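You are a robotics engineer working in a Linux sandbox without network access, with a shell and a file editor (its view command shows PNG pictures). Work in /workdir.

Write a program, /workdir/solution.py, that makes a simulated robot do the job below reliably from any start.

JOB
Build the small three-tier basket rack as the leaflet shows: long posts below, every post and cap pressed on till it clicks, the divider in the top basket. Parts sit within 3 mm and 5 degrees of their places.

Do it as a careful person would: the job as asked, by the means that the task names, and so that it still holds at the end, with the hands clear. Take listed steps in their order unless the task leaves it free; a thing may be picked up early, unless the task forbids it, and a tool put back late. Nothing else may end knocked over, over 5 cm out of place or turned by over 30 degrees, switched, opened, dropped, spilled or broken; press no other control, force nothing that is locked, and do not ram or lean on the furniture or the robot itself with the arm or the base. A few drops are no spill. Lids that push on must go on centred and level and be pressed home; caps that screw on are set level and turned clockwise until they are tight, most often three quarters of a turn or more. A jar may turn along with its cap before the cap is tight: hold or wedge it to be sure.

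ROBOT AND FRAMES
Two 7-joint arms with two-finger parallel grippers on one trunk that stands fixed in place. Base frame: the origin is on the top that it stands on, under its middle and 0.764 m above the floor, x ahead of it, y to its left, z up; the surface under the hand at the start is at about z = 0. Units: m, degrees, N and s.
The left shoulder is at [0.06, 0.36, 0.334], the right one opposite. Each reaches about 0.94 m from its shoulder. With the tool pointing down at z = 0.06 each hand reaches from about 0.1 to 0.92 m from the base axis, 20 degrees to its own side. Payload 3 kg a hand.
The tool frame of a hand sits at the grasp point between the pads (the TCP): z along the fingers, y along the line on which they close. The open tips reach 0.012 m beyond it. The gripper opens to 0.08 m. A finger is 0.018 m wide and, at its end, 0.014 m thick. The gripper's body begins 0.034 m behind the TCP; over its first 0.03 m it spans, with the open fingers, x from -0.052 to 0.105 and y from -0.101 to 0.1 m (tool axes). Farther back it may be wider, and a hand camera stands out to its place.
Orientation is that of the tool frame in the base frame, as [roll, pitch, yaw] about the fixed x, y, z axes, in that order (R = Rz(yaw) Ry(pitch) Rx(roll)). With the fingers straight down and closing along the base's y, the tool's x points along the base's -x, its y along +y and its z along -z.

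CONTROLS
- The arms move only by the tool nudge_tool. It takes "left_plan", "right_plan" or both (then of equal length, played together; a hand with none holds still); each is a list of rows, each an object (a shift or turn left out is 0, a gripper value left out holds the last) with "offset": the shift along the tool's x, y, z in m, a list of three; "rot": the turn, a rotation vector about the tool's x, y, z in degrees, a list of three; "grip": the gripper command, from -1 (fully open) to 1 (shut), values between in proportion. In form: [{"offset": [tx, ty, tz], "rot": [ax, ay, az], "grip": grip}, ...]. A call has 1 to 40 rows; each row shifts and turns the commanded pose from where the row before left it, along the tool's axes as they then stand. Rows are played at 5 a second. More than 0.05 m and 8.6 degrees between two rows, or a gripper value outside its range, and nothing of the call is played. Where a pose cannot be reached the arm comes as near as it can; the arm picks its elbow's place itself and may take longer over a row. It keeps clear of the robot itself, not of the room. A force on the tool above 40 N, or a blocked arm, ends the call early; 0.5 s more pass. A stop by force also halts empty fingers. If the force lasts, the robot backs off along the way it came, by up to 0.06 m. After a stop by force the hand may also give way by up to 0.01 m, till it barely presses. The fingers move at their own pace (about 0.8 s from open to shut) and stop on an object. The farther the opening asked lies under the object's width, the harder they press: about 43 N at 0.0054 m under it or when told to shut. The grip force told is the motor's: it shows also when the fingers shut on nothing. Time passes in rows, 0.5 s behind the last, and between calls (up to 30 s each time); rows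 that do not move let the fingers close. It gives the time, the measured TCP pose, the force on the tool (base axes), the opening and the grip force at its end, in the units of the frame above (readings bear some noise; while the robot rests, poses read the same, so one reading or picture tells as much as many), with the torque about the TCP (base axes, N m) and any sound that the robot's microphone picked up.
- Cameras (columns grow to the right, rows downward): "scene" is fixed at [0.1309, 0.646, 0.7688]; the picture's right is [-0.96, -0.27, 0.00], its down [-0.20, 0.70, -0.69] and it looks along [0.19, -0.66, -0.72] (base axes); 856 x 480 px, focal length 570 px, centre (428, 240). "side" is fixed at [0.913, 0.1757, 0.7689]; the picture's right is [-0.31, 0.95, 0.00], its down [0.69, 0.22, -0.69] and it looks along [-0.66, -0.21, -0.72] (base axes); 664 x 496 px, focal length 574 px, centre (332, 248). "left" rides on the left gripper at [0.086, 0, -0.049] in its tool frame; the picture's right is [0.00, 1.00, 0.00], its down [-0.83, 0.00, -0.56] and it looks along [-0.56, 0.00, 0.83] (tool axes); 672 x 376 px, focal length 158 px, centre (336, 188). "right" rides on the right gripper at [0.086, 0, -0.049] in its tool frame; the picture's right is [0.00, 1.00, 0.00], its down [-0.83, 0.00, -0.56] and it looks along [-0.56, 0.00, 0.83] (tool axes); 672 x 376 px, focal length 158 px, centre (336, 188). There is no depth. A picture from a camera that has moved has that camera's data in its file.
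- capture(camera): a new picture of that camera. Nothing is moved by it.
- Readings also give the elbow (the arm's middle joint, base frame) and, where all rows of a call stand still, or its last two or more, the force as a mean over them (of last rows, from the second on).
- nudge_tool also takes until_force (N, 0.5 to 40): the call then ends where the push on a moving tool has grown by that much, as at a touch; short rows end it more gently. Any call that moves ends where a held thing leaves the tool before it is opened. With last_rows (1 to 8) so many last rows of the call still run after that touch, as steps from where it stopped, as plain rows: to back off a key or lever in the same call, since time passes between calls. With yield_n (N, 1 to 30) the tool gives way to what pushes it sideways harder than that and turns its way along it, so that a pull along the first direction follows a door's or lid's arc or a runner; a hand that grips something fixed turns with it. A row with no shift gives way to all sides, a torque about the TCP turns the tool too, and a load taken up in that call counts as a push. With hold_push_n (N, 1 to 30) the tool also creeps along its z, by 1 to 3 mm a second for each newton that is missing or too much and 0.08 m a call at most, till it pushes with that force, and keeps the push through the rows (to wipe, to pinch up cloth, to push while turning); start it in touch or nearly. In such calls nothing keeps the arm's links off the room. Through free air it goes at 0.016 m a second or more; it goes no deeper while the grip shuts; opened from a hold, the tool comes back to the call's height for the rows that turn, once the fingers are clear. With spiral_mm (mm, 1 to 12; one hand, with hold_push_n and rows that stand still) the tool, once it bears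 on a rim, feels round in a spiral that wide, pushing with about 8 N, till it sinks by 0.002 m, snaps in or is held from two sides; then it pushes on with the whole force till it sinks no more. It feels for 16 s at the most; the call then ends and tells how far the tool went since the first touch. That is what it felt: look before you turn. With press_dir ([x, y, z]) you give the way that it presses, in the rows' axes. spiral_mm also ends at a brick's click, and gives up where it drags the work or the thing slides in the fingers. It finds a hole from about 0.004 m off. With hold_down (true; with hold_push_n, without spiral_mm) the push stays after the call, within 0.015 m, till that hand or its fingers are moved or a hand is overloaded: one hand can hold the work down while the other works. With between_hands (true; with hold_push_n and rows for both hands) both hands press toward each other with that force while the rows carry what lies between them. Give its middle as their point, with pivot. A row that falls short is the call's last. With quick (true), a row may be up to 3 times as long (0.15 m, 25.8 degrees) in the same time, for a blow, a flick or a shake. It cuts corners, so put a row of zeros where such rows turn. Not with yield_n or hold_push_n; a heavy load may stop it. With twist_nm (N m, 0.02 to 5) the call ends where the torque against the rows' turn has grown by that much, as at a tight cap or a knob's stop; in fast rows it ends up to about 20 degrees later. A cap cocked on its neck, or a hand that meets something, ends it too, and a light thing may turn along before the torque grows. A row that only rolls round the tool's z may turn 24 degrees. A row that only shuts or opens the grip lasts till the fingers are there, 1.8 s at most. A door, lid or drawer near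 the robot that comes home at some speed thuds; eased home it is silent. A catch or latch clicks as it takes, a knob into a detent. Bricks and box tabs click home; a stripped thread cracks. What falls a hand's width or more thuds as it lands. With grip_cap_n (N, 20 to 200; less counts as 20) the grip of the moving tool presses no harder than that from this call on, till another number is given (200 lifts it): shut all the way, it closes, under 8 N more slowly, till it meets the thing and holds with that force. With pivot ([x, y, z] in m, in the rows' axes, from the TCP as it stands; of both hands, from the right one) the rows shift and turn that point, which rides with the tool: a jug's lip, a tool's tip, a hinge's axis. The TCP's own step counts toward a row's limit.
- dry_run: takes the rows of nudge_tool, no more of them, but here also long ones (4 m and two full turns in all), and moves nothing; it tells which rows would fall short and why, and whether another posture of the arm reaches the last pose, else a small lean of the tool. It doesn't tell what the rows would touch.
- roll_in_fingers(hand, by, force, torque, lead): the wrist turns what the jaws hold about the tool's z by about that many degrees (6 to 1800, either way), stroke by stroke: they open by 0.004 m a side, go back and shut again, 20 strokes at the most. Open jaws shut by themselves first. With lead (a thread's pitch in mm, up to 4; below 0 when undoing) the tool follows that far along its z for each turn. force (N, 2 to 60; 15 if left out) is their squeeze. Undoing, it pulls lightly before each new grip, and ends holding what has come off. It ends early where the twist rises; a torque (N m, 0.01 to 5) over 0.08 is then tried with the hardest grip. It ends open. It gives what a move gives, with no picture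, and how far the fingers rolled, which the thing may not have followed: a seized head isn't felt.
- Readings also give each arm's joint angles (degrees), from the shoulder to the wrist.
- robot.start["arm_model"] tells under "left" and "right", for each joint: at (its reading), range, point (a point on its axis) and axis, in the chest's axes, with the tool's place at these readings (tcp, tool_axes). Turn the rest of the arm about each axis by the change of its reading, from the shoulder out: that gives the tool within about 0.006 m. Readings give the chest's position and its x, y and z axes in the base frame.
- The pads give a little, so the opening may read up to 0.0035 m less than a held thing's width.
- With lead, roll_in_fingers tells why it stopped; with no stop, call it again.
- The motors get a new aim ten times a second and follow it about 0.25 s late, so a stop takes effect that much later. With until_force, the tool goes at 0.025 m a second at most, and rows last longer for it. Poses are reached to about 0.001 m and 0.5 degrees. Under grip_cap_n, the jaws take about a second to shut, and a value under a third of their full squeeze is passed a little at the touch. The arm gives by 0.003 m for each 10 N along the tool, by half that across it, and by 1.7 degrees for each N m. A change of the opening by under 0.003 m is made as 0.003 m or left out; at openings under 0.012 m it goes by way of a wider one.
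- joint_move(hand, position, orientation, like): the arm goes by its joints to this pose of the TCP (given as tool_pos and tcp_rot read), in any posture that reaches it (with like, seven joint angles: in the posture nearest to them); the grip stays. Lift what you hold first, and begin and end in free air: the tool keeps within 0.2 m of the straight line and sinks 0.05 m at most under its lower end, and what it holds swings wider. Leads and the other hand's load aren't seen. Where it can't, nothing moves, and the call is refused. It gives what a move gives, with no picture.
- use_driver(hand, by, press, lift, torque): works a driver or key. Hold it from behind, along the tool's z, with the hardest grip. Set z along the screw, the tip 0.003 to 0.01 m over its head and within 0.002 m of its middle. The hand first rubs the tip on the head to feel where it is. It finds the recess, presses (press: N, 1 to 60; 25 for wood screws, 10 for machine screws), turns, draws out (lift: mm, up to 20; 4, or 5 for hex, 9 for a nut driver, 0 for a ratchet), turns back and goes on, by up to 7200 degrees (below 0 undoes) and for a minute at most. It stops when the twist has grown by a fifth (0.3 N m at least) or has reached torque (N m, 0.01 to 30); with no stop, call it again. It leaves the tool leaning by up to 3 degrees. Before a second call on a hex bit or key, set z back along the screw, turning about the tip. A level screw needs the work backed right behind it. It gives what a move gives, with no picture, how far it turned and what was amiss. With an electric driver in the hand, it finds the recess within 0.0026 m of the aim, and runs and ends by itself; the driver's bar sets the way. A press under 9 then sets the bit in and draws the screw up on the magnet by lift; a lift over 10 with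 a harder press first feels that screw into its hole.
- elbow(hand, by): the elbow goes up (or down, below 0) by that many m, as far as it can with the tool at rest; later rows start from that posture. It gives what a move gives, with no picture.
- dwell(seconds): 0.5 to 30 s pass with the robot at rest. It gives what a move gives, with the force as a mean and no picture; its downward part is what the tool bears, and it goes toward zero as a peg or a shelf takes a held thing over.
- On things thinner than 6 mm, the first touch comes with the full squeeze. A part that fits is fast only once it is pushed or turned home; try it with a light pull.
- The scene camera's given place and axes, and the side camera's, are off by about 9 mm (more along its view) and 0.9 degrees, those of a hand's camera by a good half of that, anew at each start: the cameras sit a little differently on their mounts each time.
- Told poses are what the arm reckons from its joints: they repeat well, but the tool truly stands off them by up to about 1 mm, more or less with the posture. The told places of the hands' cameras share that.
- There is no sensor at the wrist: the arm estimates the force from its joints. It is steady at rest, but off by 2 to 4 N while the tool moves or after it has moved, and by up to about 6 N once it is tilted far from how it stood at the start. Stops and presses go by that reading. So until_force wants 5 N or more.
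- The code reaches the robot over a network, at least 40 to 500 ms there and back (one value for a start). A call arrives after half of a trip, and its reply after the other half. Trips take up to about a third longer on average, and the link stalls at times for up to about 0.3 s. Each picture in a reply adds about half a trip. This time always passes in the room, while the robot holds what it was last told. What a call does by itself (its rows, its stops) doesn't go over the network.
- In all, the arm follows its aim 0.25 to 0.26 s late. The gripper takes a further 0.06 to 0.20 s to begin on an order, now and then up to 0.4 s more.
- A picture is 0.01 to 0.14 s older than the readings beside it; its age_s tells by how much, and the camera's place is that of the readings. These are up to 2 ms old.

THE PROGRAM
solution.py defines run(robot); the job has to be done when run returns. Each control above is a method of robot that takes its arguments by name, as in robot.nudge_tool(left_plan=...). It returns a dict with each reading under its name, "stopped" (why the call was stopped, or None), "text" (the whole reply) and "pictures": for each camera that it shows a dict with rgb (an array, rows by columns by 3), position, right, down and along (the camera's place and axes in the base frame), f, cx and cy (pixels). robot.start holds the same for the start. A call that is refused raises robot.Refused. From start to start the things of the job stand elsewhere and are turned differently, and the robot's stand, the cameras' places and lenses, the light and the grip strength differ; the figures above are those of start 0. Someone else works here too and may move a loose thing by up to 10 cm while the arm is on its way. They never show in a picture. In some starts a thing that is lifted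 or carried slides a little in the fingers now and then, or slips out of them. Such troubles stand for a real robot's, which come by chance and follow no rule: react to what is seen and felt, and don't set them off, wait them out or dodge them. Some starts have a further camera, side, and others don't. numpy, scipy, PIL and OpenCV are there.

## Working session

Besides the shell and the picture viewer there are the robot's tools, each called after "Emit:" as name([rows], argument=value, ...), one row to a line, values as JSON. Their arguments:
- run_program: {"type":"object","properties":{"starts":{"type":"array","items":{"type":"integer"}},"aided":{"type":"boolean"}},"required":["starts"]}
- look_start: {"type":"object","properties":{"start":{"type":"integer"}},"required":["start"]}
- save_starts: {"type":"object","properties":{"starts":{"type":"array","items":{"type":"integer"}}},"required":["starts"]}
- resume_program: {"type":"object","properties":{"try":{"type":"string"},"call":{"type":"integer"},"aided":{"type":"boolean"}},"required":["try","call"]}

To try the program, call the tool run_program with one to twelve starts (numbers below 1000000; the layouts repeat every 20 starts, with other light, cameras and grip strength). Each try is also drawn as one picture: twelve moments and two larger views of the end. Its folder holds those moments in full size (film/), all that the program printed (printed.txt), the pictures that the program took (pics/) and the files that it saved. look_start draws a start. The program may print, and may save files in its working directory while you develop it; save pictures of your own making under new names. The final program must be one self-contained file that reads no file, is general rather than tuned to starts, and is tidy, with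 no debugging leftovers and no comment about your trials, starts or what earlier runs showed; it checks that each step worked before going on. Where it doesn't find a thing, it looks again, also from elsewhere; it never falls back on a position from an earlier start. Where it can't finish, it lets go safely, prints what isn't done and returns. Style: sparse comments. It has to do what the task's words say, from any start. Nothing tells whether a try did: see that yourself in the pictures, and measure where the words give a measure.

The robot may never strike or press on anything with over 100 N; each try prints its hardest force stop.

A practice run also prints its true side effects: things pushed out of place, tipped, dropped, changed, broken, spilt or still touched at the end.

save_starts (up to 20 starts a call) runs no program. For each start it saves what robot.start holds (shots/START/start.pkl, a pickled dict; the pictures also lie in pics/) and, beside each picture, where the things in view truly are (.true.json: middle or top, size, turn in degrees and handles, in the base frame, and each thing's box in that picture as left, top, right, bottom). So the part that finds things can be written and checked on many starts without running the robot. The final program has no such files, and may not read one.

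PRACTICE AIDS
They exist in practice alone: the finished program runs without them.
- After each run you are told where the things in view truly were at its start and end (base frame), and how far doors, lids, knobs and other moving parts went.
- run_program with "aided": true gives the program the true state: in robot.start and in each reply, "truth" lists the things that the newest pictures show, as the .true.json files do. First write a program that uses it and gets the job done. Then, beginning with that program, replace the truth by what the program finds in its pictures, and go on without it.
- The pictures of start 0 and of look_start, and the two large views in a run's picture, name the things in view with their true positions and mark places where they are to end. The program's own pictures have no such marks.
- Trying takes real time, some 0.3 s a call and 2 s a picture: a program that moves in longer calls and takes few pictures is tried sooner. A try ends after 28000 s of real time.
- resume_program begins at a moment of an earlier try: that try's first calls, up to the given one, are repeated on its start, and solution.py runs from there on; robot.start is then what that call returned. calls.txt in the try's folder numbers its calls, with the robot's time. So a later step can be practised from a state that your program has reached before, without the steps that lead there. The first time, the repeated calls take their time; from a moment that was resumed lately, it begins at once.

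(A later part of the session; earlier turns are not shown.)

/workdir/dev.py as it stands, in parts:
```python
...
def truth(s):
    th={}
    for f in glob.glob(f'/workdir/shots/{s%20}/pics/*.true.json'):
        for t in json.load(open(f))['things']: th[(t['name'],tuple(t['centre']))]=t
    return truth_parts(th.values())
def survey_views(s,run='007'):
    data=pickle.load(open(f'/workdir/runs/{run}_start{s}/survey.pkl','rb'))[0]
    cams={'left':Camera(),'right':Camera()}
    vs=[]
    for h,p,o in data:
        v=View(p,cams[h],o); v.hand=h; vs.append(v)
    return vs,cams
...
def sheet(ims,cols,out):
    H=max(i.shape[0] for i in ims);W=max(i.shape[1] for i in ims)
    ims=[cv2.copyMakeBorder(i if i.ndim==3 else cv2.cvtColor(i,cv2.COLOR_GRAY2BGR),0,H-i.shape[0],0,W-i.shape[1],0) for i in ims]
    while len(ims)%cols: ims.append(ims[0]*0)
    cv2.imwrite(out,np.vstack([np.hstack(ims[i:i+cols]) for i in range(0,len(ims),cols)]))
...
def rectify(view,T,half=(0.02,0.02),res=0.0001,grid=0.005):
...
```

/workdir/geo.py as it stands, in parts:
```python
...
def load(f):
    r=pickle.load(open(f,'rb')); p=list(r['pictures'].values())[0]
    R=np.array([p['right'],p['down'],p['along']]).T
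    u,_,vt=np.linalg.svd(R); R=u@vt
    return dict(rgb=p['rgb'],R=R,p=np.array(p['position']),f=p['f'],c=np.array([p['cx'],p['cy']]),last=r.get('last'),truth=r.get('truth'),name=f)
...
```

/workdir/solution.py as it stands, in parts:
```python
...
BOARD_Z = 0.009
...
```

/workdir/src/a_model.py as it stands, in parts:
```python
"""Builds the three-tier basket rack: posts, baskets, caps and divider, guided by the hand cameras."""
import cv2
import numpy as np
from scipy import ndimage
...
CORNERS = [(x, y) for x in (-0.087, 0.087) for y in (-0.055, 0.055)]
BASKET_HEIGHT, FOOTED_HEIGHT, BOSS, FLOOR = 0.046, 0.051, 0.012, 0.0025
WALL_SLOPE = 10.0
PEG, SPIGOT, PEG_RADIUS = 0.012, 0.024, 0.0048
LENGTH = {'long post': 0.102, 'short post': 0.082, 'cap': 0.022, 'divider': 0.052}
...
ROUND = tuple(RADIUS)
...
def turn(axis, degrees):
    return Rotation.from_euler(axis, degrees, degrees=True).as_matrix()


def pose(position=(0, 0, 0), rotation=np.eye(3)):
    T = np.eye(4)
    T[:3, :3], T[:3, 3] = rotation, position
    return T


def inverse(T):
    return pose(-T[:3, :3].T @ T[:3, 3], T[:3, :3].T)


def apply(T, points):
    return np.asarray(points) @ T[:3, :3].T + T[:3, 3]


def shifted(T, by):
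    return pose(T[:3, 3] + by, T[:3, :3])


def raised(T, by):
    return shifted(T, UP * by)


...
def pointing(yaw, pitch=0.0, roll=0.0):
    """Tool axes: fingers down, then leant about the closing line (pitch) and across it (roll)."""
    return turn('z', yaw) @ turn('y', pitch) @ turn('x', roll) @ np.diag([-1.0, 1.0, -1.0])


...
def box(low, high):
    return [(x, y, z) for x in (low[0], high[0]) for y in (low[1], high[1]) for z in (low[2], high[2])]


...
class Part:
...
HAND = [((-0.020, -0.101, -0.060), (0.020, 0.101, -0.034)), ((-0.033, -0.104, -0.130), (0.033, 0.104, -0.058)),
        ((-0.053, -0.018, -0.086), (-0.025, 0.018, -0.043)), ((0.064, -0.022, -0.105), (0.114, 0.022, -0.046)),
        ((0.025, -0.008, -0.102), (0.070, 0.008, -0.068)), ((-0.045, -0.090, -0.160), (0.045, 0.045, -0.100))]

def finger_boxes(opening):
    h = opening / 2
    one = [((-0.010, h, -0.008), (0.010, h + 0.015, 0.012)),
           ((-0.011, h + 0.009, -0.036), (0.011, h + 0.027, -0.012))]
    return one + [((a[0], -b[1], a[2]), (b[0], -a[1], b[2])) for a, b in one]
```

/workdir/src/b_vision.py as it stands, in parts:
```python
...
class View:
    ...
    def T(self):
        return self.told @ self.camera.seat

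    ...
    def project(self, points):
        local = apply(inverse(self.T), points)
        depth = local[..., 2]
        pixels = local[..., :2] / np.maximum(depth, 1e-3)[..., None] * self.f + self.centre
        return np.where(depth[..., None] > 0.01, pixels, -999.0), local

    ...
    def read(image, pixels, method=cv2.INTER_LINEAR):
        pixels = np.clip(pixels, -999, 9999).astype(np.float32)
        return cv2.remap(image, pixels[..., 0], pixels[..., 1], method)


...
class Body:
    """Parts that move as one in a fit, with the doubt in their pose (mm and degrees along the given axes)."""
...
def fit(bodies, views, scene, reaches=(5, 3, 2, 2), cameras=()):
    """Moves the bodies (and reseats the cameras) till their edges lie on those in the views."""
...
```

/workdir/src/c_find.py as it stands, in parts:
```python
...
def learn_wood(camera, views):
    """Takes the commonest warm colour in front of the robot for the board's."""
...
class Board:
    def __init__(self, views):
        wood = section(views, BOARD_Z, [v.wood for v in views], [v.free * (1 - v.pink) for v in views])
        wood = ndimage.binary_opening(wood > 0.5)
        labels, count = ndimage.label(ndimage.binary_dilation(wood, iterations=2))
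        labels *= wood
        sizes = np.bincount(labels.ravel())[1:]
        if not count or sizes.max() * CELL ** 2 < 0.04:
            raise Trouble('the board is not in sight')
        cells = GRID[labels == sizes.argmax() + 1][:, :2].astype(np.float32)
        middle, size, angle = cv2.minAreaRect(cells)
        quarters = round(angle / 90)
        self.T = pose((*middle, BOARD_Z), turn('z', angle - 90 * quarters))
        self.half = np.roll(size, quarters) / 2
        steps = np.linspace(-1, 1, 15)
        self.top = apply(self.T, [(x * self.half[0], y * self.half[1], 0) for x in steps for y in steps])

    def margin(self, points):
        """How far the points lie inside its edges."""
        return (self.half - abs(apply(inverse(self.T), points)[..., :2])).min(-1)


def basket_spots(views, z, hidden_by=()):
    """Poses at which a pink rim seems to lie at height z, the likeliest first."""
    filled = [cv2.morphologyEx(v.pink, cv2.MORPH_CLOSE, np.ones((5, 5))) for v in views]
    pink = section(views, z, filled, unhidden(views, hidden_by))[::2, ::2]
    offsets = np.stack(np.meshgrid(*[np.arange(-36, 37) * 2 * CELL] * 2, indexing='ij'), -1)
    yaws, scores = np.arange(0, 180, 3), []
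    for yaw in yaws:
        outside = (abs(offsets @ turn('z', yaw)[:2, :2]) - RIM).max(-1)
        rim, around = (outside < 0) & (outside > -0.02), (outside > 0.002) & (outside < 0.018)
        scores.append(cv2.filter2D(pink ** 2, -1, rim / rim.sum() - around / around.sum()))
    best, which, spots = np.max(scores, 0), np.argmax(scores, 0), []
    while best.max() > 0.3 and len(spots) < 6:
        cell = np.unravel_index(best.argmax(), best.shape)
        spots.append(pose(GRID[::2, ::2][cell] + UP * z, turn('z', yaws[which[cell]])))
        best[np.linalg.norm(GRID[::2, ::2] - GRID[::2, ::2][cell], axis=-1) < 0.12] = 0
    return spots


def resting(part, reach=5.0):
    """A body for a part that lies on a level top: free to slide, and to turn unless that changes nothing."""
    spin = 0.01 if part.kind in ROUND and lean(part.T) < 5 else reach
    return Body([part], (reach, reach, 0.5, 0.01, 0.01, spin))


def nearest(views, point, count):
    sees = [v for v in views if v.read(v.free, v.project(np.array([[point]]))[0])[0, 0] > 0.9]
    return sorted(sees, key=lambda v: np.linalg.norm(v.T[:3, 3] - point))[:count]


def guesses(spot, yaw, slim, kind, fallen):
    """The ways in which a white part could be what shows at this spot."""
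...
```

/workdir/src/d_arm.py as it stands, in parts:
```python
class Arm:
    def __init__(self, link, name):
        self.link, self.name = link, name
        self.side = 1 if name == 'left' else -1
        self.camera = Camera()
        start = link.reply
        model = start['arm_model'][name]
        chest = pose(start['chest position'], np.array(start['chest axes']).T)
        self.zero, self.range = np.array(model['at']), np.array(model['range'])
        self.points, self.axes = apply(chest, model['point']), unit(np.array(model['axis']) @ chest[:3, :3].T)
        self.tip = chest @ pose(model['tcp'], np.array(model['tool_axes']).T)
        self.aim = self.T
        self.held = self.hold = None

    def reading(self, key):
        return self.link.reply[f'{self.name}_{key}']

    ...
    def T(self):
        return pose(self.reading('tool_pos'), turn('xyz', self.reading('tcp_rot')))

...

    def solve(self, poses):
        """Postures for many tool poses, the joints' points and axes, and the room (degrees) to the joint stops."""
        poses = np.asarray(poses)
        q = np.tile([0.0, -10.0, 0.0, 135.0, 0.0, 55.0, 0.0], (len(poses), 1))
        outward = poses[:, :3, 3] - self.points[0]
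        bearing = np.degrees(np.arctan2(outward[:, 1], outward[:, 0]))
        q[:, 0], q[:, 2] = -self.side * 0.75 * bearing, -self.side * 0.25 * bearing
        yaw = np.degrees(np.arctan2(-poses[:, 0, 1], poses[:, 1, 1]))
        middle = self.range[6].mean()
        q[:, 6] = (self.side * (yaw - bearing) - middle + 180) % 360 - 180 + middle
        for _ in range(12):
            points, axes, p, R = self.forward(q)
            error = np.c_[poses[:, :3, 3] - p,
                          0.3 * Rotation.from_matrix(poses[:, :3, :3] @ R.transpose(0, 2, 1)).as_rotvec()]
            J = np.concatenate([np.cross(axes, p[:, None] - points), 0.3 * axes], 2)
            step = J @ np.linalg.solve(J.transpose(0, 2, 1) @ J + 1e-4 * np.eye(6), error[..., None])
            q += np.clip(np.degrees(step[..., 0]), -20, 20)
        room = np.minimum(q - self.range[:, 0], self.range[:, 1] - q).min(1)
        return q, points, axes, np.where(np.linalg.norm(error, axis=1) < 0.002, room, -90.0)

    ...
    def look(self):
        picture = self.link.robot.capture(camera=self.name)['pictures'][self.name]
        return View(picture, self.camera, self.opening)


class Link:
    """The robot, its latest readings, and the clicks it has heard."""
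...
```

```bash
cd /workdir && python3 - <<'EOF'
from dev import *
np.set_printoptions(precision=3)
st=pickle.load(open('shots/0/start.pkl','rb'))
class R: start=st
L=Link(R); a=Arm(L,'right')
print(a.range.T); 
q,p,ax,room=a.solve([pose((0.45,-0.04,0.055),pointing(0)),pose((0.45,-0.04,0.055),pointing(180))])
print(q,room); print(np.c_[p[0],ax[0]])
print([k for k in st]); print(st['text'][:600])
EOF
sed -n 1,12p runs/005_start0/calls.txt | cut -c1-260; grep -n "" runs/005_start0/printed.txt | tail -40 | cut -c1-200
```

```text
[[-164.  -99. -164.    6. -164.  -33. -209.]
 [ 164.   99.  164.  174.  164.  179.  119.]]
[[  30.064   23.815    8.059  135.353   -8.974   21.28    45.809]
 [  30.066   23.812    8.059  135.359   -8.975   21.277 -134.188]] [38.647 38.641]
[[ 0.06  -0.36   0.334  0.     0.     1.   ]
 [ 0.06  -0.36   0.334 -0.501  0.866  0.   ]
 [ 0.17  -0.296  0.623  0.349  0.202  0.915]
 [ 0.229 -0.249  0.59  -0.607  0.793  0.057]
 [ 0.389 -0.103  0.262  0.253  0.26  -0.932]
 [ 0.389 -0.103  0.262 -0.717  0.697  0.   ]
 [ 0.45  -0.04   0.155  0.     0.    -1.   ]]
['stopped', 'text', 'time', 'left_tool_pos', 'left_tcp_rot', 'left_ft_force', 'left_ft_torque', 'left_gripper_width', 'left_grip_force', 'left_joint angles', 'left_elbow', 'right_tool_pos', 'right_tcp_rot', 'right_ft_force', 'right_ft_torque', 'right_gripper_width', 'right_grip_force', 'right_joint angles', 'right_elbow', 'chest position', 'chest axes', 'pictures', 'arm_model']
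time: 0.0
left_tool_pos: [0.432, 0.2806, 0.3694]
left_tcp_rot: [-180.0, -0.1, 180.0]
left_ft_force: [0.0, 0.0, 0.0]
left_ft_torque: [0.0, 0.0, 0.0]
left_gripper_width: 0.08
left_grip_force: 0.2
left_joint angles: [8.1, -31.4, 3.4, 143.8, 1.9, 67.7, 10.4]
left_elbow: [-0.034, 0.3681, 0.647]
right_tool_pos: [0.5639, -0.2145, 0.3336]
right_tcp_rot: [-180.0, 0.0, -180.0]
right_ft_force: [0.0, 0.0, 0.0]
right_ft_torque: [0.0, 0.0, 0.0]
right_gripper_width: 0.08
right_grip_force: 0.1
right_joint angles: [10.1, -3.9, 5.9, 123.0, 0.5, 60.9, 15.8]
right_elbow: [0.1181, -0.3411, 0.655]
chest position: [
1 2.7 s nudge_tool
2 6.7 s nudge_tool
3 9.2 s nudge_tool
4 9.3 s capture
5 11.5 s nudge_tool
6 11.5 s capture
7 12.8 s nudge_tool
8 14.1 s nudge_tool
9 16.1 s nudge_tool
10 17.3 s nudge_tool
11 17.3 s capture
12 18.2 s nudge_tool
21:go right [0.26  0.235 0.082] t 34.6 [0.2608, 0.2354, 0.0825] [180.0, 0.0, -45.0] F [0.1, -1.5, -0.1] T [0.05, 0.02, -0.03] w 0.036 0.0  
22:grip 0 t 35.8 [0.2607, 0.2352, 0.0823] [180.0, 0.0, -45.0] F [0.2, -1.5, -0.2] T [0.04, -0.01, -0.03] w 0.0148 43.1  
23:go right [ 0.3675 -0.068   0.15  ] t 40.8 [0.3681, -0.0688, 0.1496] [180.0, 0.0, -45.0] F [0.6, -1.7, 0.4] T [0.1, 0.17, -0.05] w 0.0148 42.5  
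24:go right [ 0.3675 -0.068   0.147 ] t 41.7 [0.3683, -0.0688, 0.1474] [180.0, 0.0, -45.0] F [0.5, -1.3, 0.5] T [0.15, 0.05, -0.03] w 0.0148 43.3  
25:go right [ 0.3675 -0.068   0.145 ] t 42.5 [0.3681, -0.0686, 0.1454] [180.0, 0.0, -45.0] F [0.5, -1.5, 0.9] T [0.15, 0.11, 0.03] w 0.0148 43.2  
26:go right [ 0.3675 -0.068   0.143 ] t 43.2 [0.3684, -0.0685, 0.1451] [180.0, 0.0, -45.0] F [0.3, -2.0, 5.2] T [0.15, 0.07, 0.03] w 0.0148 42.6  
27:go right [ 0.3675 -0.068   0.141 ] t 44.0 [0.3684, -0.0686, 0.145] [-179.9, -0.1, -45.0] F [0.7, -3.2, 8.3] T [0.04, -0.02, 0.0] w 0.0148 43.1  
28:go right [ 0.3675 -0.068   0.139 ] t 44.8 [0.3692, -0.0683, 0.1444] [180.0, -0.3, -45.0] F [1.0, -4.4, 12.0] T [-0.17, -0.12, 0.02] w 0.0148 42.9  
29:go right [ 0.3675 -0.068   0.137 ] t 45.5 [0.3679, -0.0686, 0.139] [180.0, -0.1, -45.0] F [0.7, -3.2, 4.0] T [0.13, 0.08, 0.02] w 0.0148 43.4  
30:go right [ 0.3675 -0.068   0.135 ] t 46.3 [0.3678, -0.0688, 0.137] [180.0, -0.1, -45.0] F [-0.2, -2.7, 2.3] T [0.17, 0.02, 0.0] w 0.0148 43.2  
31:go right [ 0.3675 -0.068   0.133 ] t 47.1 [0.3677, -0.0687, 0.1335] [180.0, 0.0, -45.0] F [-0.2, -1.7, 2.2] T [0.08, -0.04, -0.03] w 0.0148 43.0  
32:go right [ 0.3675 -0.068   0.131 ] t 47.9 [0.3677, -0.0687, 0.1321] [180.0, 0.0, -45.0] F [-0.3, -1.6, 4.1] T [0.09, -0.05, -0.06] w 0.0148 43.1  
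33:go right [ 0.3675 -0.068   0.129 ] t 48.6 [0.3682, -0.0687, 0.1295] [180.0, -0.1, -45.0] F [0.6, -2.1, 2.6] T [0.05, 0.0, 0.06] w 0.0148 42.8  
34:go right [ 0.3675 -0.068   0.127 ] t 49.4 [0.3682, -0.0686, 0.1281] [-179.9, 0.0, -45.0] F [0.5, -1.3, 2.0] T [0.06, 0.02, 0.0] w 0.0148 43.3  
35:go right [ 0.3675 -0.068   0.125 ] t 50.2 [0.3674, -0.0689, 0.1258] [-179.9, -0.1, -45.0] F [0.8, -1.3, 2.3] T [0.15, 0.03, -0.01] w 0.0148 43.3  
36:   T long post [0.278, -0.11, 0.109] -85.0 22 [0.057, 0.16]
37:   T long post [0.37, -0.072, 0.105] -92.0 15 [0.053, 0.157]
38:   T long post [0.26, 0.285, 0.06] -90.0 0 [0.009, 0.111]
39:   T long post [0.26, 0.335, 0.06] -90.0 0 [0.009, 0.111]
40:grip 0.036 t 51.3 [0.3682, -0.0685, 0.1252] [180.0, -0.1, -45.0] F [0.3, -1.5, 0.3] T [0.15, 0.06, -0.09] w 0.036 0.1  
41:go right [0.26  0.285 0.082] t 57.2 [0.2601, 0.2848, 0.0823] [180.0, -0.1, -45.0] F [0.8, -1.0, 0.0] T [0.11, 0.16, -0.05] w 0.036 0.0  
42:grip 0 t 58.3 [0.26, 0.2846, 0.0822] [180.0, -0.1, -45.0] F [0.7, -1.0, -0.1] T [0.13, 0.15, -0.05] w 0.0148 42.9  
43:go right [0.2565 0.108  0.15  ] t 62.7 [0.256, 0.1075, 0.1497] [-179.9, -0.1, -45.0] F [-1.1, -1.5, 0.5] T [0.22, -0.07, 0.02] w 0.0148 43.2  
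44:go right [0.2565 0.108  0.13  ] t 65.4 [0.2572, 0.1077, 0.1299] [180.0, -0.1, -45.0] F [-0.7, -1.2, 1.2] T [0.1, -0.05, -0.06] w 0.0148 42.9  
45:spiral t 85.6 [0.2572, 0.1086, 0.0811] [180.0, -0.1, -45.0] F [1.5, -3.3, 9.6] T [0.02, -0.06, -0.08] w 0.0148 42.9  ['the right tool went since the first touch: [-0.0002, 0.0003, -0.0006]']
46:   T long post [0.271, -0.091, 0.111] -87.0 0 [0.06, 0.162]
47:   T long post [0.29, -0.029, 0.026] -169.0 90 [0.014, 0.037]
48:   T long post [0.257, 0.109, 0.06] -85.0 0 [0.009, 0.111]
49:   T long post [0.26, 0.335, 0.06] -90.0 0 [0.009, 0.111]
50:grip 0.036 t 87.1 [0.257, 0.1085, 0.081] [179.9, -0.1, -45.0] F [0.1, -1.4, 2.1] T [0.11, 0.05, -0.08] w 0.0357 0.0  
51:go right [0.26  0.335 0.082] t 93.4 [0.2586, 0.335, 0.0787] [180.0, 0.1, -45.1] F [0.0, -1.4, 1.0] T [0.2, 0.0, -0.1] w 0.0357 0.1  
52:grip 0 t 94.6 [0.2588, 0.335, 0.0801] [-179.8, 0.2, -45.1] F [0.8, 0.1, 2.9] T [0.27, 0.02, -0.07] w 0.0148 43.2  
53:go right [0.3695 0.108  0.15  ] t 99.3 [0.3673, 0.1078, 0.1468] [180.0, 0.1, -45.0] F [0.3, -1.7, 1.3] T [0.17, 0.05, -0.02] w 0.0148 43.3  
54:go right [0.3695 0.108  0.13  ] t 102.0 [0.3681, 0.1075, 0.1266] [180.0, 0.1, -45.1] F [-1.3, -0.7, -1.0] T [0.1, -0.21, 0.05] w 0.0148 43.3  
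55:spiral t 122.1 [0.3684, 0.1083, 0.0797] [-179.9, 0.4, -46.0] F [-0.7, 0.8, 7.5] T [0.15, 0.16, -0.06] w 0.0148 42.9  ['the right tool went since the first touch: [0.0003, 0.0, -0.0003]']
56:   T long post [0.269, -0.093, 0.111] -88.0 0 [0.06, 0.162]
57:   T long post [0.29, -0.031, 0.026] -170.0 90 [0.014, 0.037]
58:   T long post [0.257, 0.108, 0.06] -85.0 0 [0.009, 0.111]
59:   T long post [0.369, 0.108, 0.06] -90.0 0 [0.009, 0.111]
60:grip 0.036 t 123.8 [0.3684, 0.1082, 0.0797] [-179.9, 0.4, -46.0] F [0.5, -1.2, 0.4] T [0.1, 0.06, -0.04] w 0.036 0.1  
```

```bash
cd /workdir && cat > u10.py <<'EOF'
from dev import *
ims=[]
for s in (0,2,16,18):
    vs,cams=survey_views(s); P=truth(s)
    for c in cams.values(): learn_wood(c,[v for v in vs if v.camera is c])
    fit([Body([b],(10,10,3,1,1,5)) for b in P if b.shape.pink],vs,P,(8,5,3,2,2),list(cams.values()))
    b=Board(vs)
    U,V=np.meshgrid(np.arange(-0.1,0.2,0.002),np.arange(0.03,0.2,0.002))
    def cost(d,a,show=False,U=U,V=V):
        pts=apply(b.T,np.stack([b.half[0]+d+V*np.sin(np.radians(a)),U,V*np.cos(np.radians(a))-BOARD_Z],-1))
        I=[];W=[]
        for v in vs:
            px=v.project(pts)[0]; I.append(v.read(v.pink,px)); W.append(v.read(v.free,px))
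        I=np.array(I);W=np.array(W); m=(I*W).sum(0)/(W.sum(0)+1e-6)
        if show: return (sum(v.read(v.rgb,v.project(pts)[0])*w[...,None] for v,w in zip(vs,W))/(W.sum(0)[...,None]+1e-6))[::-1,::-1,::-1].astype(np.uint8)
        return (W*(I-m)**2).sum()/W.sum()
    best=min((cost(d,a),d,a) for d in np.arange(0.01,0.06,0.004) for a in range(5,40,3))
    best=min((cost(d,a),d,a) for d in best[1]+np.arange(-0.004,0.005,0.001) for a in best[2]+np.arange(-3,4))
    print(s,best,b.T[:2,3])
    U2,V2=np.meshgrid(np.arange(-0.3,0.3,0.001),np.arange(-0.02,0.4,0.001)); ims.append(cost(*best[1:],True,U2,V2))
sheet(ims,2,'v/m.png')
EOF
python3 u10.py
```

```text
0 (np.float32(0.010400467), np.float64(0.028000000000000004), np.int64(30)) [0.35 0.02]
2 (np.float32(0.015093873), np.float64(0.037), np.int64(32)) [0.34 0.02]
16 (np.float32(0.008712947), np.float64(0.015), np.int64(30)) [ 0.3  -0.03]
18 (np.float32(0.008865281), np.float64(0.020999999999999998), np.int64(30)) [0.35 0.07]
```

View /workdir/v/m.png

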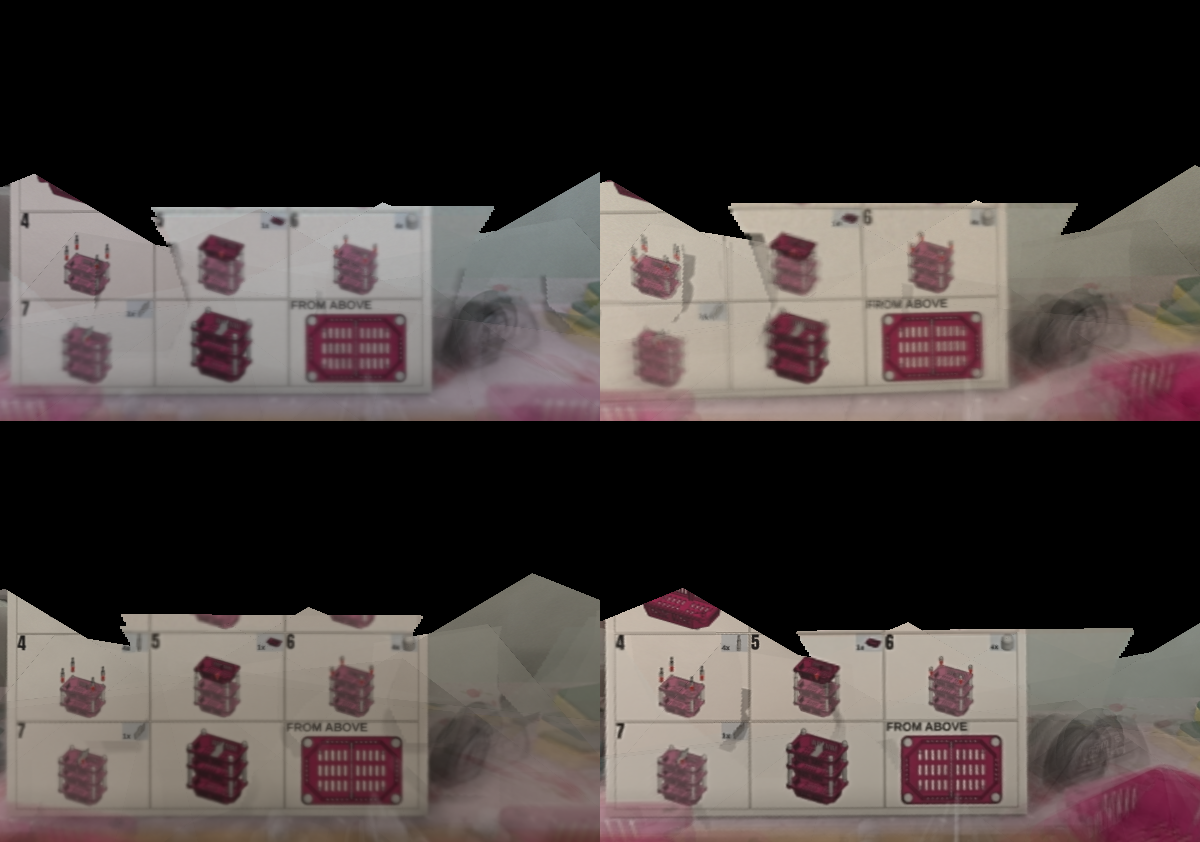

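```bash
cd /workdir && python3 - <<'EOF'
s=open('src/c_find.py').read()
a=s.index("    def margin(self, points):"); b=s.index("def basket_spots")
s=s[:a]+'''    def margin(self, points):
        """How far the points lie inside its edges."""
        return (self.half - abs(apply(inverse(self.T), points)[..., :2])).min(-1)

    def behind(self, gap, slope, skew):
        """A plane that leans back from beyond the far edge; its x axis points away from the robot."""
        return self.T @ pose((self.half[0] + gap, 0, -BOARD_Z), turn('z', skew) @ turn('y', slope))

    def find_leaflet(self, views):
        """Its plane is the one on which the views agree about the printed pictures."""
        sheet = np.stack(np.meshgrid(0.0, np.arange(-0.2, 0.2, 0.004), np.arange(0.03, 0.2, 0.004)), -1)[:, 0]

        def discord(setting):
            pixels = [v.project(apply(self.behind(*setting), sheet))[0] for v in views]
            pink, seen = np.array([(v.read(v.pink, p), v.read(v.free, p)) for v, p in zip(views, pixels)]).swapaxes(0, 1)
            mean = (pink * seen).sum(0) / (seen.sum(0) + 1e-6)
            return (seen * (pink - mean) ** 2).sum() / ((seen * pink ** 2).sum() + 1e-6)

        best = min(product(np.arange(0.0, 0.08, 0.008), range(15, 41, 5), [0]), key=discord)
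        for steps in np.array([(0.004, 2.5, 2.0), (0.004, 2.5, 2.0), (0.002, 1.0, 1.0)]):
            best = min((best + steps * way for way in product((-1, 0, 1), repeat=3)), key=discord)
        if discord(best) < 0.3:
            self.leaflet = self.behind(*best)

    def headroom(self, points):
        """Distances from the board's top, and from the leaflet and whatever may stand round the board."""
        local = apply(inverse(self.T), points)
        height = local[..., 2]
        clutter = np.maximum(self.margin(points) + 0.045, height - 0.06)
        ends = (self.half[1] + 0.1 - abs(local[..., 1])) * 0.87 + height * 0.5
        around = np.minimum.reduce([clutter, ends, -apply(inverse(self.leaflet), points)[..., 0]])
        return height, np.maximum(around, height - 0.36)


'''+s[b:]
s=s.replace("""for x in steps for y in steps])
""","""for x in steps for y in steps])
        self.leaflet = self.behind(0.01, 25, 0)
""")
open('src/c_find.py','w').write(s)
s=open('src/a_model.py').read()
s=s.replace("import cv2\n","from itertools import product\n\nimport cv2\n")
s=s.replace("((-0.045, -0.090, -0.160), (0.045, 0.045, -0.100))]","((-0.045, -0.090, -0.160), (0.045, 0.045, -0.100))]")
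open('src/a_model.py','w').write(s)

s=open('src/d_arm.py').read()
s=s.replace('''    def solve(self, poses):
        """Postures for many tool poses, the joints' points and axes, and the room (degrees) to the joint stops."""
        poses = np.asarray(poses)
''','''    def solve(self, poses):
        """Elbow-up postures for many tool poses, the joints' points and axes, and the room (degrees) to the stops."""
        poses = np.asarray(poses)
''')
s=s.replace('''        self.aim = self.T
        self.held = self.hold = None
''','''        self.bias = np.zeros(3)
        self.aim = self.T
''')
s=s.replace("return pose(self.reading('tool_pos'), turn","return pose(self.bias + self.reading('tool_pos'), turn")
s=s.replace('''        picture = self.link.robot.capture(camera=self.name)['pictures'][self.name]
        return View(picture, self.camera, self.opening)
''','''        """Takes a picture, and from then on reckons the tool's place as the camera does."""
        view = View(self.link.robot.capture(camera=self.name)['pictures'][self.name], self.camera, self.opening)
        change = view.tool[:3, 3] - self.T[:3, 3]
        self.bias, self.aim = self.bias + change, shifted(self.aim, change)
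        return view
''')
open('src/d_arm.py','w').write(s)
EOF
cat > src/e_plan.py <<'EOF'

APPROACH = {'long post': 0.034, 'short post': 0.034, 'cap': 0.034, 'basket': 0.034, 'divider': 0.02}
YAWS = range(0, 360, 15)


def places():
    """The leaflet's steps: each kind with its places, as seen from the footed basket."""
    steps, z = [], 0.0
    for post in ('long post', 'short post'):
        steps.append((post, [pose((*c, z)) for c in CORNERS]))
        z += LENGTH[post] - SPIGOT + BOSS
        steps.append(('basket', [pose((0, 0, z))]))
    steps.append(('cap', [pose((*c, z)) for c in CORNERS]))
    return steps + [('divider', [pose((0, 0, z - BASKET_HEIGHT + FLOOR), turn('z', 90))])]


def spins(kind):
    """The turns about its own axis that leave a part as it was."""
    return [pose(rotation=turn('z', yaw)) for yaw in (YAWS if kind in ROUND else (0, 180))]


def grasps(kind):
    """Tool poses in the part's axes (each also holds after any of its spins), with what speaks against each."""
    if kind == 'basket':
        return [(pose((x, 0.0635, 0.001), turn('x', -WALL_SLOPE) @ pointing(yaw, pitch)), abs(x) * 20 + abs(pitch) / 15)
                for x in (0, -0.025, 0.025) for yaw in (0, 180) for pitch in (0, -15, 15)]
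    if kind == 'divider':
        return [(pose((x, 0, 0.052 - abs(x) / 2.5), pointing(0, pitch)), abs(x) * 30 + abs(pitch) / 30)
                for x in (0, -0.03, 0.03) for pitch in range(-40, 41, 5)]
    result = []
    for pitch in (0, -10, 10, -20, 20, -30, 30, -45, 45, -60, 60):
        tips = 0.012 * np.cos(np.radians(pitch)) + 0.009 * abs(np.sin(np.radians(pitch)))
        z = tips + 0.0025 if kind == 'cap' else LENGTH[kind] - 0.028
        result.append((pose((0, 0, z), pointing(0, pitch)), abs(pitch) / 20))
    return result


def gap_to_boxes(points, boxes):
    low, high = np.array(boxes).transpose(1, 0, 2)[:, :, None]
    outside = np.maximum(np.maximum(low - points, points - high), 0)
    return np.sqrt((outside ** 2).sum(2).min(initial=1.0))


def pinch(gap, least, ample):
    """0 with ample room, 1 with the least that will do, inf with less."""
    return np.where(gap < least, np.inf, np.clip((ample - gap) / (ample - least), 0, 1) ** 2)


class Room:
    """What an arm has to keep clear of: the parts, the board and what stands round it."""

    def __init__(self, board, parts):
        self.board = board
        self.points = np.vstack([apply(p.T, p.shape.skin) for p in parts] + [board.top])
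        self.tree = cKDTree(self.points)

    def strain(self, arm, poses, opening, load=None, spare=0.0):
        """How tight each tool pose is, for reach and for room; inf where it will not do."""
        poses = np.asarray(poses)
        _, joints, axes, room = arm.solve(poses)
        wrist, flange = joints[:, 4], poses[:, :3, 3] - 0.207 * poses[:, :3, 2]
        balls = np.stack([wrist + (joints[:, 3] - wrist) * s for s in (0, 0.15, 0.3, 0.5)]
                         + [wrist + axes[:, 5] * 0.035, (wrist + flange) / 2, flange, joints[:, 6]], 1)
        gap = np.minimum(self.tree.query(balls)[0], self.board.headroom(balls)[1]).min(1) - 0.054
        cost = pinch(room, 4, 30) + pinch(gap - spare, 0.008, 0.04)
        pieces = [(finger_boxes(opening), 0.001, 0.012), (HAND, 0.003, 0.02)] + ([([load], 0.0, 0.01)] if load else [])
        for boxes, least, ample in pieces:
            corners = np.vstack([box(*b) for b in boxes]) @ poses[:, :3, :3].transpose(0, 2, 1) + poses[:, None, :3, 3]
            height, around = self.board.headroom(corners)
            cost += pinch(height.min(1) - spare, least, 2 * least + 1e-3)
            cost += pinch(around.min(1) - spare, least + 0.002, ample)
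        parts = self.points[:-len(self.board.top)]
        for i in np.flatnonzero(np.isfinite(cost)):
            local = apply(inverse(poses[i]), parts)
            local = local[(abs(local[:, :2]) < 0.19).all(1)]
            cost[i] += sum(pinch(gap_to_boxes(local, boxes) - spare, least, ample) for boxes, least, ample in pieces)
        return cost

    def shaft(self, arm, pose_, opening):
        """The strain of going straight up from a pose."""
        return self.strain(arm, [raised(pose_, h) for h in np.arange(0.02, 0.3 - pose_[2, 3], 0.02)] + [pose_], opening).max()

    def best(self, arm, poses, opening, extra=0.0):
        """The easiest of the poses that can be come down on: (strain, index)."""
        cost = self.strain(arm, poses, opening) + extra
        checked = np.zeros(len(cost), bool)
        while np.isfinite(cost.min()) and not checked[cost.argmin()]:
            i = cost.argmin()
            cost[i] = max(cost[i], self.shaft(arm, poses[i], opening) + np.broadcast_to(extra, cost.shape)[i])
            checked[i] = True
        return cost.min(), cost.argmin()


def finger_slant(T):
    return np.degrees(np.arcsin(min(abs(T[2, 1]), 1.0)))


def ways_to_take(room, arm, part):
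    """For each grasp, the easiest way to take the part: (strain, tool pose in the part's axes)."""
    ways = []
    for grasp, drawback in grasps(part.kind):
        turned = [spin @ grasp for spin in spins(part.kind)]
        extra = np.array([drawback + (max(finger_slant(part.T @ g) - finger_slant(g), 0) / 10) ** 2 for g in turned])
        cost, i = room.best(arm, [part.T @ g for g in turned], APPROACH[part.kind], extra)
        ways.append((cost, turned[i]))
    return ways


def way_to_set(room, arm, kind, targets, grasp):
    """The easiest way to bring a part so held to one of the targets: (strain, target's index, spin)."""
    choices = list(product(range(len(targets)), spins(kind)))
    cost, i = room.best(arm, [targets[k] @ spin @ grasp for k, spin in choices], APPROACH[kind])
    return (cost, *choices[i])
EOF
cat > u11.py <<'EOF'
from dev import *
def setup(s):
    st=pickle.load(open(f'shots/{s}/start.pkl','rb'))
    class R: start=st
    L=Link(R); arms=[Arm(L,'left'),Arm(L,'right')]; P=truth(s)
    F=[p for p in P if p.kind=='footed basket'][0]; D=[p for p in P if p.kind=='long post']
    D.sort(key=lambda p:p.T[1,3]); a=np.degrees(np.arctan2(*(D[-1].T[:2,3]-D[0].T[:2,3])[::-1]))-90
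    b=Board.__new__(Board); b.T=pose(D[0].T[:3,3],turn('z',a))@pose((0.086,-0.165,0)); b.half=np.array([0.168,0.377])
    st=np.linspace(-1,1,15); b.top=apply(b.T,[(x*b.half[0],y*b.half[1],0) for x in st for y in st]); b.leaflet=b.behind(0.015,30,0)
    return arms,P,F,b
def ang(T): return round(float(np.degrees(np.arctan2(-T[0,1],T[1,1])))),round(float(np.degrees(np.arcsin(-T[2,0]))))
if __name__=='__main__':
  for s in map(int,sys.argv[1:]):
    arms,P,F,b=setup(s); t=time.time()
    full=[F]+[Part(k,F.T@T) for k,Ts in places() for T in Ts if k!='divider']
    out=[]
    for p in P:
        if p.kind in('cap','divider'):
            rest=[q for q in P if q.kind in ('cap','divider') and q is not p and p.kind=='cap']
            r=Room(b,full+rest); c=min((c,a.name[0],ang(p.T@g)) for a in arms for c,g in ways_to_take(r,a,p))
            txt=f'{p.kind[0]}{(p.T[:2,3]*1000).round().astype(int)} {c[0]:.1f}{c[1]}{c[2]}'
            if c[0]>2.5 and p.kind=='cap':
                r=Room(b,[q for q in P if q is not p]); c=min((c,a.name[0],ang(p.T@g)) for a in arms for c,g in ways_to_take(r,a,p)); txt+=f' NOW {c[0]:.1f}{c[2]}'
            out.append(txt)
    print(s,round(time.time()-t),' | '.join(out),flush=True)
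EOF
(python3 u11.py $(seq 0 9) > v/a.txt &  python3 u11.py $(seq 10 19) > v/b.txt; wait); cat v/a.txt v/b.txt
```

```text
0 2 d[450 -40] 1.3l(180, 5) | c[430 -87] 2.7r(-90, -45) NOW 2.7(90, 20) | c[505 167] 1.6l(0, 20) | c[479 107] infl(0, -60) NOW 0.6(-30, 0) | c[306 217] 1.6r(-105, 20)
1 2 d[ 446 -116] 1.1l(180, 5) | c[422  45] 2.1l(-135, 20) | c[467  56] 0.2l(-15, 0) | c[482 -66] infl(0, -60) NOW 1.3(15, 0) | c[511  78] 1.7l(0, 20)
2 3 d[440 -44] 1.5l(178, 10) | c[296 181] 2.9r(135, -45) NOW inf(0, -60) | c[410 -96] 2.6r(-90, -45) NOW 0.8(-75, -10) | c[414  38] infl(0, -60) NOW 1.3(-15, -10) | c[ 471 -103] infl(0, -60) NOW inf(0, -60)
3 2 d[450 -40] 1.5l(180, 10) | c[507 124] 2.0l(-15, 10) | c[423 -68] 3.1r(-75, -45) NOW inf(0, -60) | c[467  91] infl(0, -60) NOW 0.8(-30, 0) | c[468   8] infl(0, -60) NOW 1.3(30, 0)
4 2 d[450 -40] 1.3l(180, 5) | c[405   5] infl(0, -60) NOW 1.9(0, 0) | c[510   0] infl(0, -60) NOW inf(0, -60) | c[497 141] 1.0l(-15, 10) | c[430  41] infl(0, -60) NOW 1.8(-15, 0)
5 3 d[450 -40] 1.5l(180, 10) | c[311 235] 1.4r(60, -20) | c[441 -67] infl(0, -60) NOW inf(0, -60) | c[471  21] infl(0, -60) NOW 0.8(30, 0) | c[425  16] infl(0, -60) NOW 1.1(-15, 0)
6 2 d[450 -40] 1.5l(180, 10) | c[407  25] infl(0, -60) NOW 1.0(0, 0) | c[476 -73] infl(0, -60) NOW inf(0, -60) | c[513 177] 1.6l(0, 20) | c[494  30] infl(0, -60) NOW 1.6(0, 0)
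7 3 d[ 446 -120] 1.1l(180, 5) | c[433  23] infl(0, -60) NOW 1.8(-30, -20) | c[ 296 -232] 2.8l(-135, -45) NOW inf(0, -60) | c[401 -78] infl(0, -60) NOW inf(0, -60) | c[ 450 -147] infl(0, -60) NOW inf(0, -60)
8 2 d[450 -40] 1.5l(180, 10) | c[421  10] infl(0, -60) NOW inf(0, -60) | c[413 -86] 2.9r(-90, -45) NOW 3.2(90, 20) | c[472  47] infl(0, -60) NOW 0.6(15, 0) | c[489 -92] infl(0, -60) NOW inf(0, -60)
9 3 d[450 -40] 1.5l(180, 10) | c[439 -79] 3.6r(-90, -45) NOW 2.0(-60, -10) | c[ 333 -106] infl(0, -60) NOW inf(0, -60) | c[449 103] 2.7l(-30, -20) NOW 1.2(-30, -10) | c[300 179] 3.1r(135, -45) NOW inf(0, -60)
10 2 d[450 -40] 1.5l(180, 10) | c[316 186] 2.1r(-105, 20) | c[430  27] infl(0, -60) NOW 1.1(-15, 0) | c[509 216] 1.7l(0, 20) | c[472 101] 2.2l(-30, -10)
11 2 d[452 -33] 1.7l(180, 10) | c[ 307 -114] infl(0, -60) NOW inf(0, -60) | c[412  41] infl(0, -60) NOW 1.2(180, 0) | c[460 -71] infl(0, -60) NOW inf(0, -60) | c[476  94] infl(0, -60) NOW 0.5(15, 0)
12 2 d[450 -40] 1.5l(180, 10) | c[381 177] 1.2l(-135, 10) | c[332 205] 1.7l(-135, 10) | c[514 185] 2.3l(0, 10) | c[488 -88] infl(0, -60) NOW inf(0, -60)
13 2 d[ 453 -127] 1.0l(-179, 5) | c[408 -60] infl(0, -60) NOW 1.2(0, 0) | c[499  53] 1.1l(-15, 10) | c[ 511 -270] 1.7r(0, 20) | c[ 309 -252] 2.4r(-45, -30)
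14 2 d[448 -34] 1.6l(180, 10) | c[430 -88] 2.9r(-75, -30) NOW 2.1(-90, -10) | c[ 503 -109] infl(0, -60) NOW inf(0, -60) | c[ 509 -146] infl(0, -60) NOW inf(0, -60) | c[484   6] infl(0, -60) NOW inf(0, -60)
15 2 d[443 -40] 1.4l(180, 5) | c[473 121] 1.1l(-30, 0) | c[473  -7] infl(0, -60) NOW inf(0, -60) | c[421 162] 0.7l(-135, 0) | c[410  65] infl(0, -60) NOW 1.0(15, 0)
16 2 d[407 -92] 1.1l(180, 5) | c[459 -10] infl(0, -60) NOW 4.2(150, -45) | c[257 130] 2.7r(90, -45) NOW inf(0, -60) | c[433  68] 0.6l(-30, 0) | c[ 461 -200] 2.1l(15, 10)
17 2 d[ 445 -131] 1.0l(179, 5) | c[ 508 -168] infl(0, -60) NOW inf(0, -60) | c[461  32] 1.1l(-15, 0) | c[473 -64] infl(0, -60) NOW 0.6(15, 0) | c[416 -15] infl(0, -60) NOW inf(0, -60)
18 2 d[450  10] 1.6l(180, 10) | c[415  86] infl(0, -60) NOW 2.0(0, 10) | c[420 -26] 3.2r(-75, -45) NOW 1.9(-75, -20) | c[442 174] 2.3l(-30, -30) | c[486  86] infl(0, -60) NOW 1.1(15, 0)
19 3 d[450 -40] 1.5l(180, 10) | c[429  21] infl(0, -60) NOW inf(0, -60) | c[302 146] infl(0, -60) NOW inf(0, -60) | c[305 237] 1.4r(-120, 20) | c[412 -97] 2.8r(-90, -45) NOW 2.2(-90, -10)
```

```bash
cd /workdir && cat > u12.py <<'EOF'
from u11 import *
def fam():
    out=[]
    for h,pitch,roll in product((0.0025,0.006,0.009),(0,-10,10,-20,20,-30),(0,-12,12)):
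        tips=0.012*np.cos(np.radians(pitch))+0.009*abs(np.sin(np.radians(pitch)))
        out.append((pose((0,0,tips+h),pointing(0,pitch,roll)),abs(pitch)/20+abs(roll)/8+h*100,(h*1000,pitch,roll)))
    return out
for s in map(int,sys.argv[1:]):
    arms,P,F,b=setup(s); t=time.time(); out=[]
    for p in P:
        if p.kind=='cap':
            r=Room(b,[q for q in P if q is not p]); G=fam(); Y=range(0,360,10)
            poses=[pose(p.T[:3,3],turn('z',y))@g for g,_,_ in G for y in Y]; ex=np.repeat([d for _,d,_ in G],len(Y))
            c,i=min(r.best(a,poses,0.028,ex) for a in arms)
            out.append(f'{(p.T[:2,3]*1000).round().astype(int)} {c:.1f} {G[i//len(Y)][2]} {Y[i%len(Y)]}')
    print(s,round(time.time()-t),' | '.join(out),flush=True)
EOF
(python3 u12.py $(seq 0 9) > v/a.txt &  python3 u12.py $(seq 10 19) > v/b.txt; wait); cat v/a.txt v/b.txt
```

```text
0 4 [430 -87] 1.4 (9.0, 0, 0) 110 | [505 167] 3.2 (6.0, -10, 0) 340 | [479 107] 0.9 (2.5, 0, 0) 330 | [306 217] inf (2.5, 0, 0) 0
1 4 [422  45] 1.5 (9.0, 0, 0) 240 | [467  56] 1.9 (6.0, 0, 0) 320 | [482 -66] 1.2 (2.5, 0, 0) 10 | [511  78] 3.2 (9.0, -10, 0) 10
2 5 [296 181] inf (2.5, 0, 0) 0 | [410 -96] 1.0 (2.5, 0, 0) 290 | [414  38] 1.2 (2.5, 0, 0) 350 | [ 471 -103] 1.9 (6.0, 0, 0) 350
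3 4 [507 124] 2.6 (9.0, -10, 0) 0 | [423 -68] 3.8 (9.0, 0, -12) 270 | [467  91] 1.0 (6.0, 0, 0) 330 | [468   8] 1.3 (2.5, 0, 0) 40
4 5 [405   5] 1.8 (2.5, 0, 0) 0 | [510   0] 4.5 (9.0, -10, -12) 20 | [497 141] 3.2 (9.0, 0, 12) 330 | [430  41] 1.8 (9.0, 0, 0) 270
5 5 [311 235] 2.7 (6.0, -20, 0) 190 | [441 -67] 2.8 (9.0, 10, 0) 290 | [471  21] 0.9 (2.5, 0, 0) 20 | [425  16] 1.8 (9.0, 0, 0) 350
6 4 [407  25] 1.3 (2.5, 0, 0) 0 | [476 -73] inf (2.5, 0, 0) 0 | [513 177] 3.5 (9.0, -10, 0) 350 | [494  30] 1.9 (2.5, 0, 0) 0
7 6 [433  23] 1.3 (6.0, 0, 0) 230 | [ 296 -232] 4.3 (9.0, 10, 12) 0 | [401 -78] 2.2 (2.5, 0, 0) 0 | [ 450 -147] inf (2.5, 0, 0) 0
8 5 [421  10] 1.6 (2.5, 0, 0) 350 | [413 -86] 1.9 (9.0, 0, 0) 290 | [472  47] 0.8 (2.5, 0, 0) 20 | [489 -92] 2.7 (9.0, 0, 0) 10
9 5 [439 -79] 1.7 (9.0, 0, 0) 290 | [ 333 -106] 2.6 (9.0, 10, 0) 260 | [449 103] 1.3 (6.0, 0, 0) 30 | [300 179] inf (2.5, 0, 0) 0
10 4 [316 186] inf (2.5, 0, 0) 0 | [430  27] 1.8 (9.0, 0, 0) 340 | [509 216] 2.6 (9.0, -10, 0) 0 | [472 101] 0.8 (2.5, 0, 0) 330
11 5 [ 307 -114] 4.4 (9.0, -20, 0) 270 | [412  41] 1.5 (2.5, 0, 0) 180 | [460 -71] 3.1 (6.0, 0, 0) 310 | [476  94] 0.8 (2.5, 0, 0) 10
12 5 [381 177] 1.0 (2.5, 0, 0) 260 | [332 205] 2.7 (9.0, -10, 0) 130 | [514 185] 3.1 (9.0, -10, 0) 350 | [488 -88] 2.3 (6.0, 0, 0) 0
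13 4 [408 -60] 1.4 (2.5, 0, 0) 0 | [499  53] 2.8 (6.0, -10, 0) 0 | [ 511 -270] 2.6 (9.0, -10, 0) 0 | [ 309 -252] 4.2 (9.0, 10, 12) 0
14 4 [430 -88] 1.5 (6.0, 0, 0) 100 | [ 503 -109] inf (2.5, 0, 0) 0 | [ 509 -146] inf (2.5, 0, 0) 0 | [484   6] 3.2 (9.0, 0, -12) 40
15 5 [473 121] 0.9 (2.5, 0, 0) 330 | [473  -7] 4.1 (9.0, 10, -12) 40 | [421 162] 0.7 (2.5, 0, 0) 90 | [410  65] 1.2 (2.5, 0, 0) 10
16 3 [459 -10] 2.8 (6.0, -10, 0) 0 | [257 130] inf (2.5, 0, 0) 0 | [433  68] 1.3 (6.0, 0, 0) 330 | [ 461 -200] 2.7 (9.0, -10, 0) 10
17 4 [ 508 -168] inf (2.5, 0, 0) 0 | [461  32] 1.3 (6.0, 0, 0) 320 | [473 -64] 1.0 (2.5, 0, 0) 20 | [416 -15] 1.4 (9.0, 0, 0) 180
18 6 [415  86] 1.6 (6.0, 10, 0) 350 | [420 -26] 1.9 (6.0, 10, 0) 290 | [442 174] 1.4 (9.0, 0, 0) 240 | [486  86] 1.2 (2.5, 0, 0) 10
19 5 [429  21] 1.8 (9.0, 0, 0) 340 | [302 146] 3.0 (9.0, -10, 0) 90 | [305 237] 3.1 (9.0, -20, 0) 180 | [412 -97] 1.6 (6.0, 0, 0) 280
```

```bash
cd /workdir && cat > u13.py <<'EOF'
from dev import *
vs,cams=survey_views(12); P=truth(12)
fit([Body([b],(10,10,3,1,1,5)) for b in P if b.shape.pink],vs,P,(8,5,3,2,2),list(cams.values()))
ims=[]
for v in (vs[4],vs[7]):
  for x in (0.009,-0.009):
    A=np.array([[0,0,1],[1,0,0],[0,1,0]],float)
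    im=rectify(v,v.tool@pose((x,0.055,-0.010),A),(0.03,0.03))
    for lo,hi in finger_boxes(0.08)[:2]:
        cv2.rectangle(im,(int((lo[1]-0.025)*1e4),int((lo[2]+0.04)*1e4)),(int((hi[1]-0.025)*1e4),int((hi[2]+0.04)*1e4)),(0,255,0),1)
    ims.append(im)
sheet(ims,2,'v/m.png')
EOF
python3 u13.py
```

```text
(no output)
```

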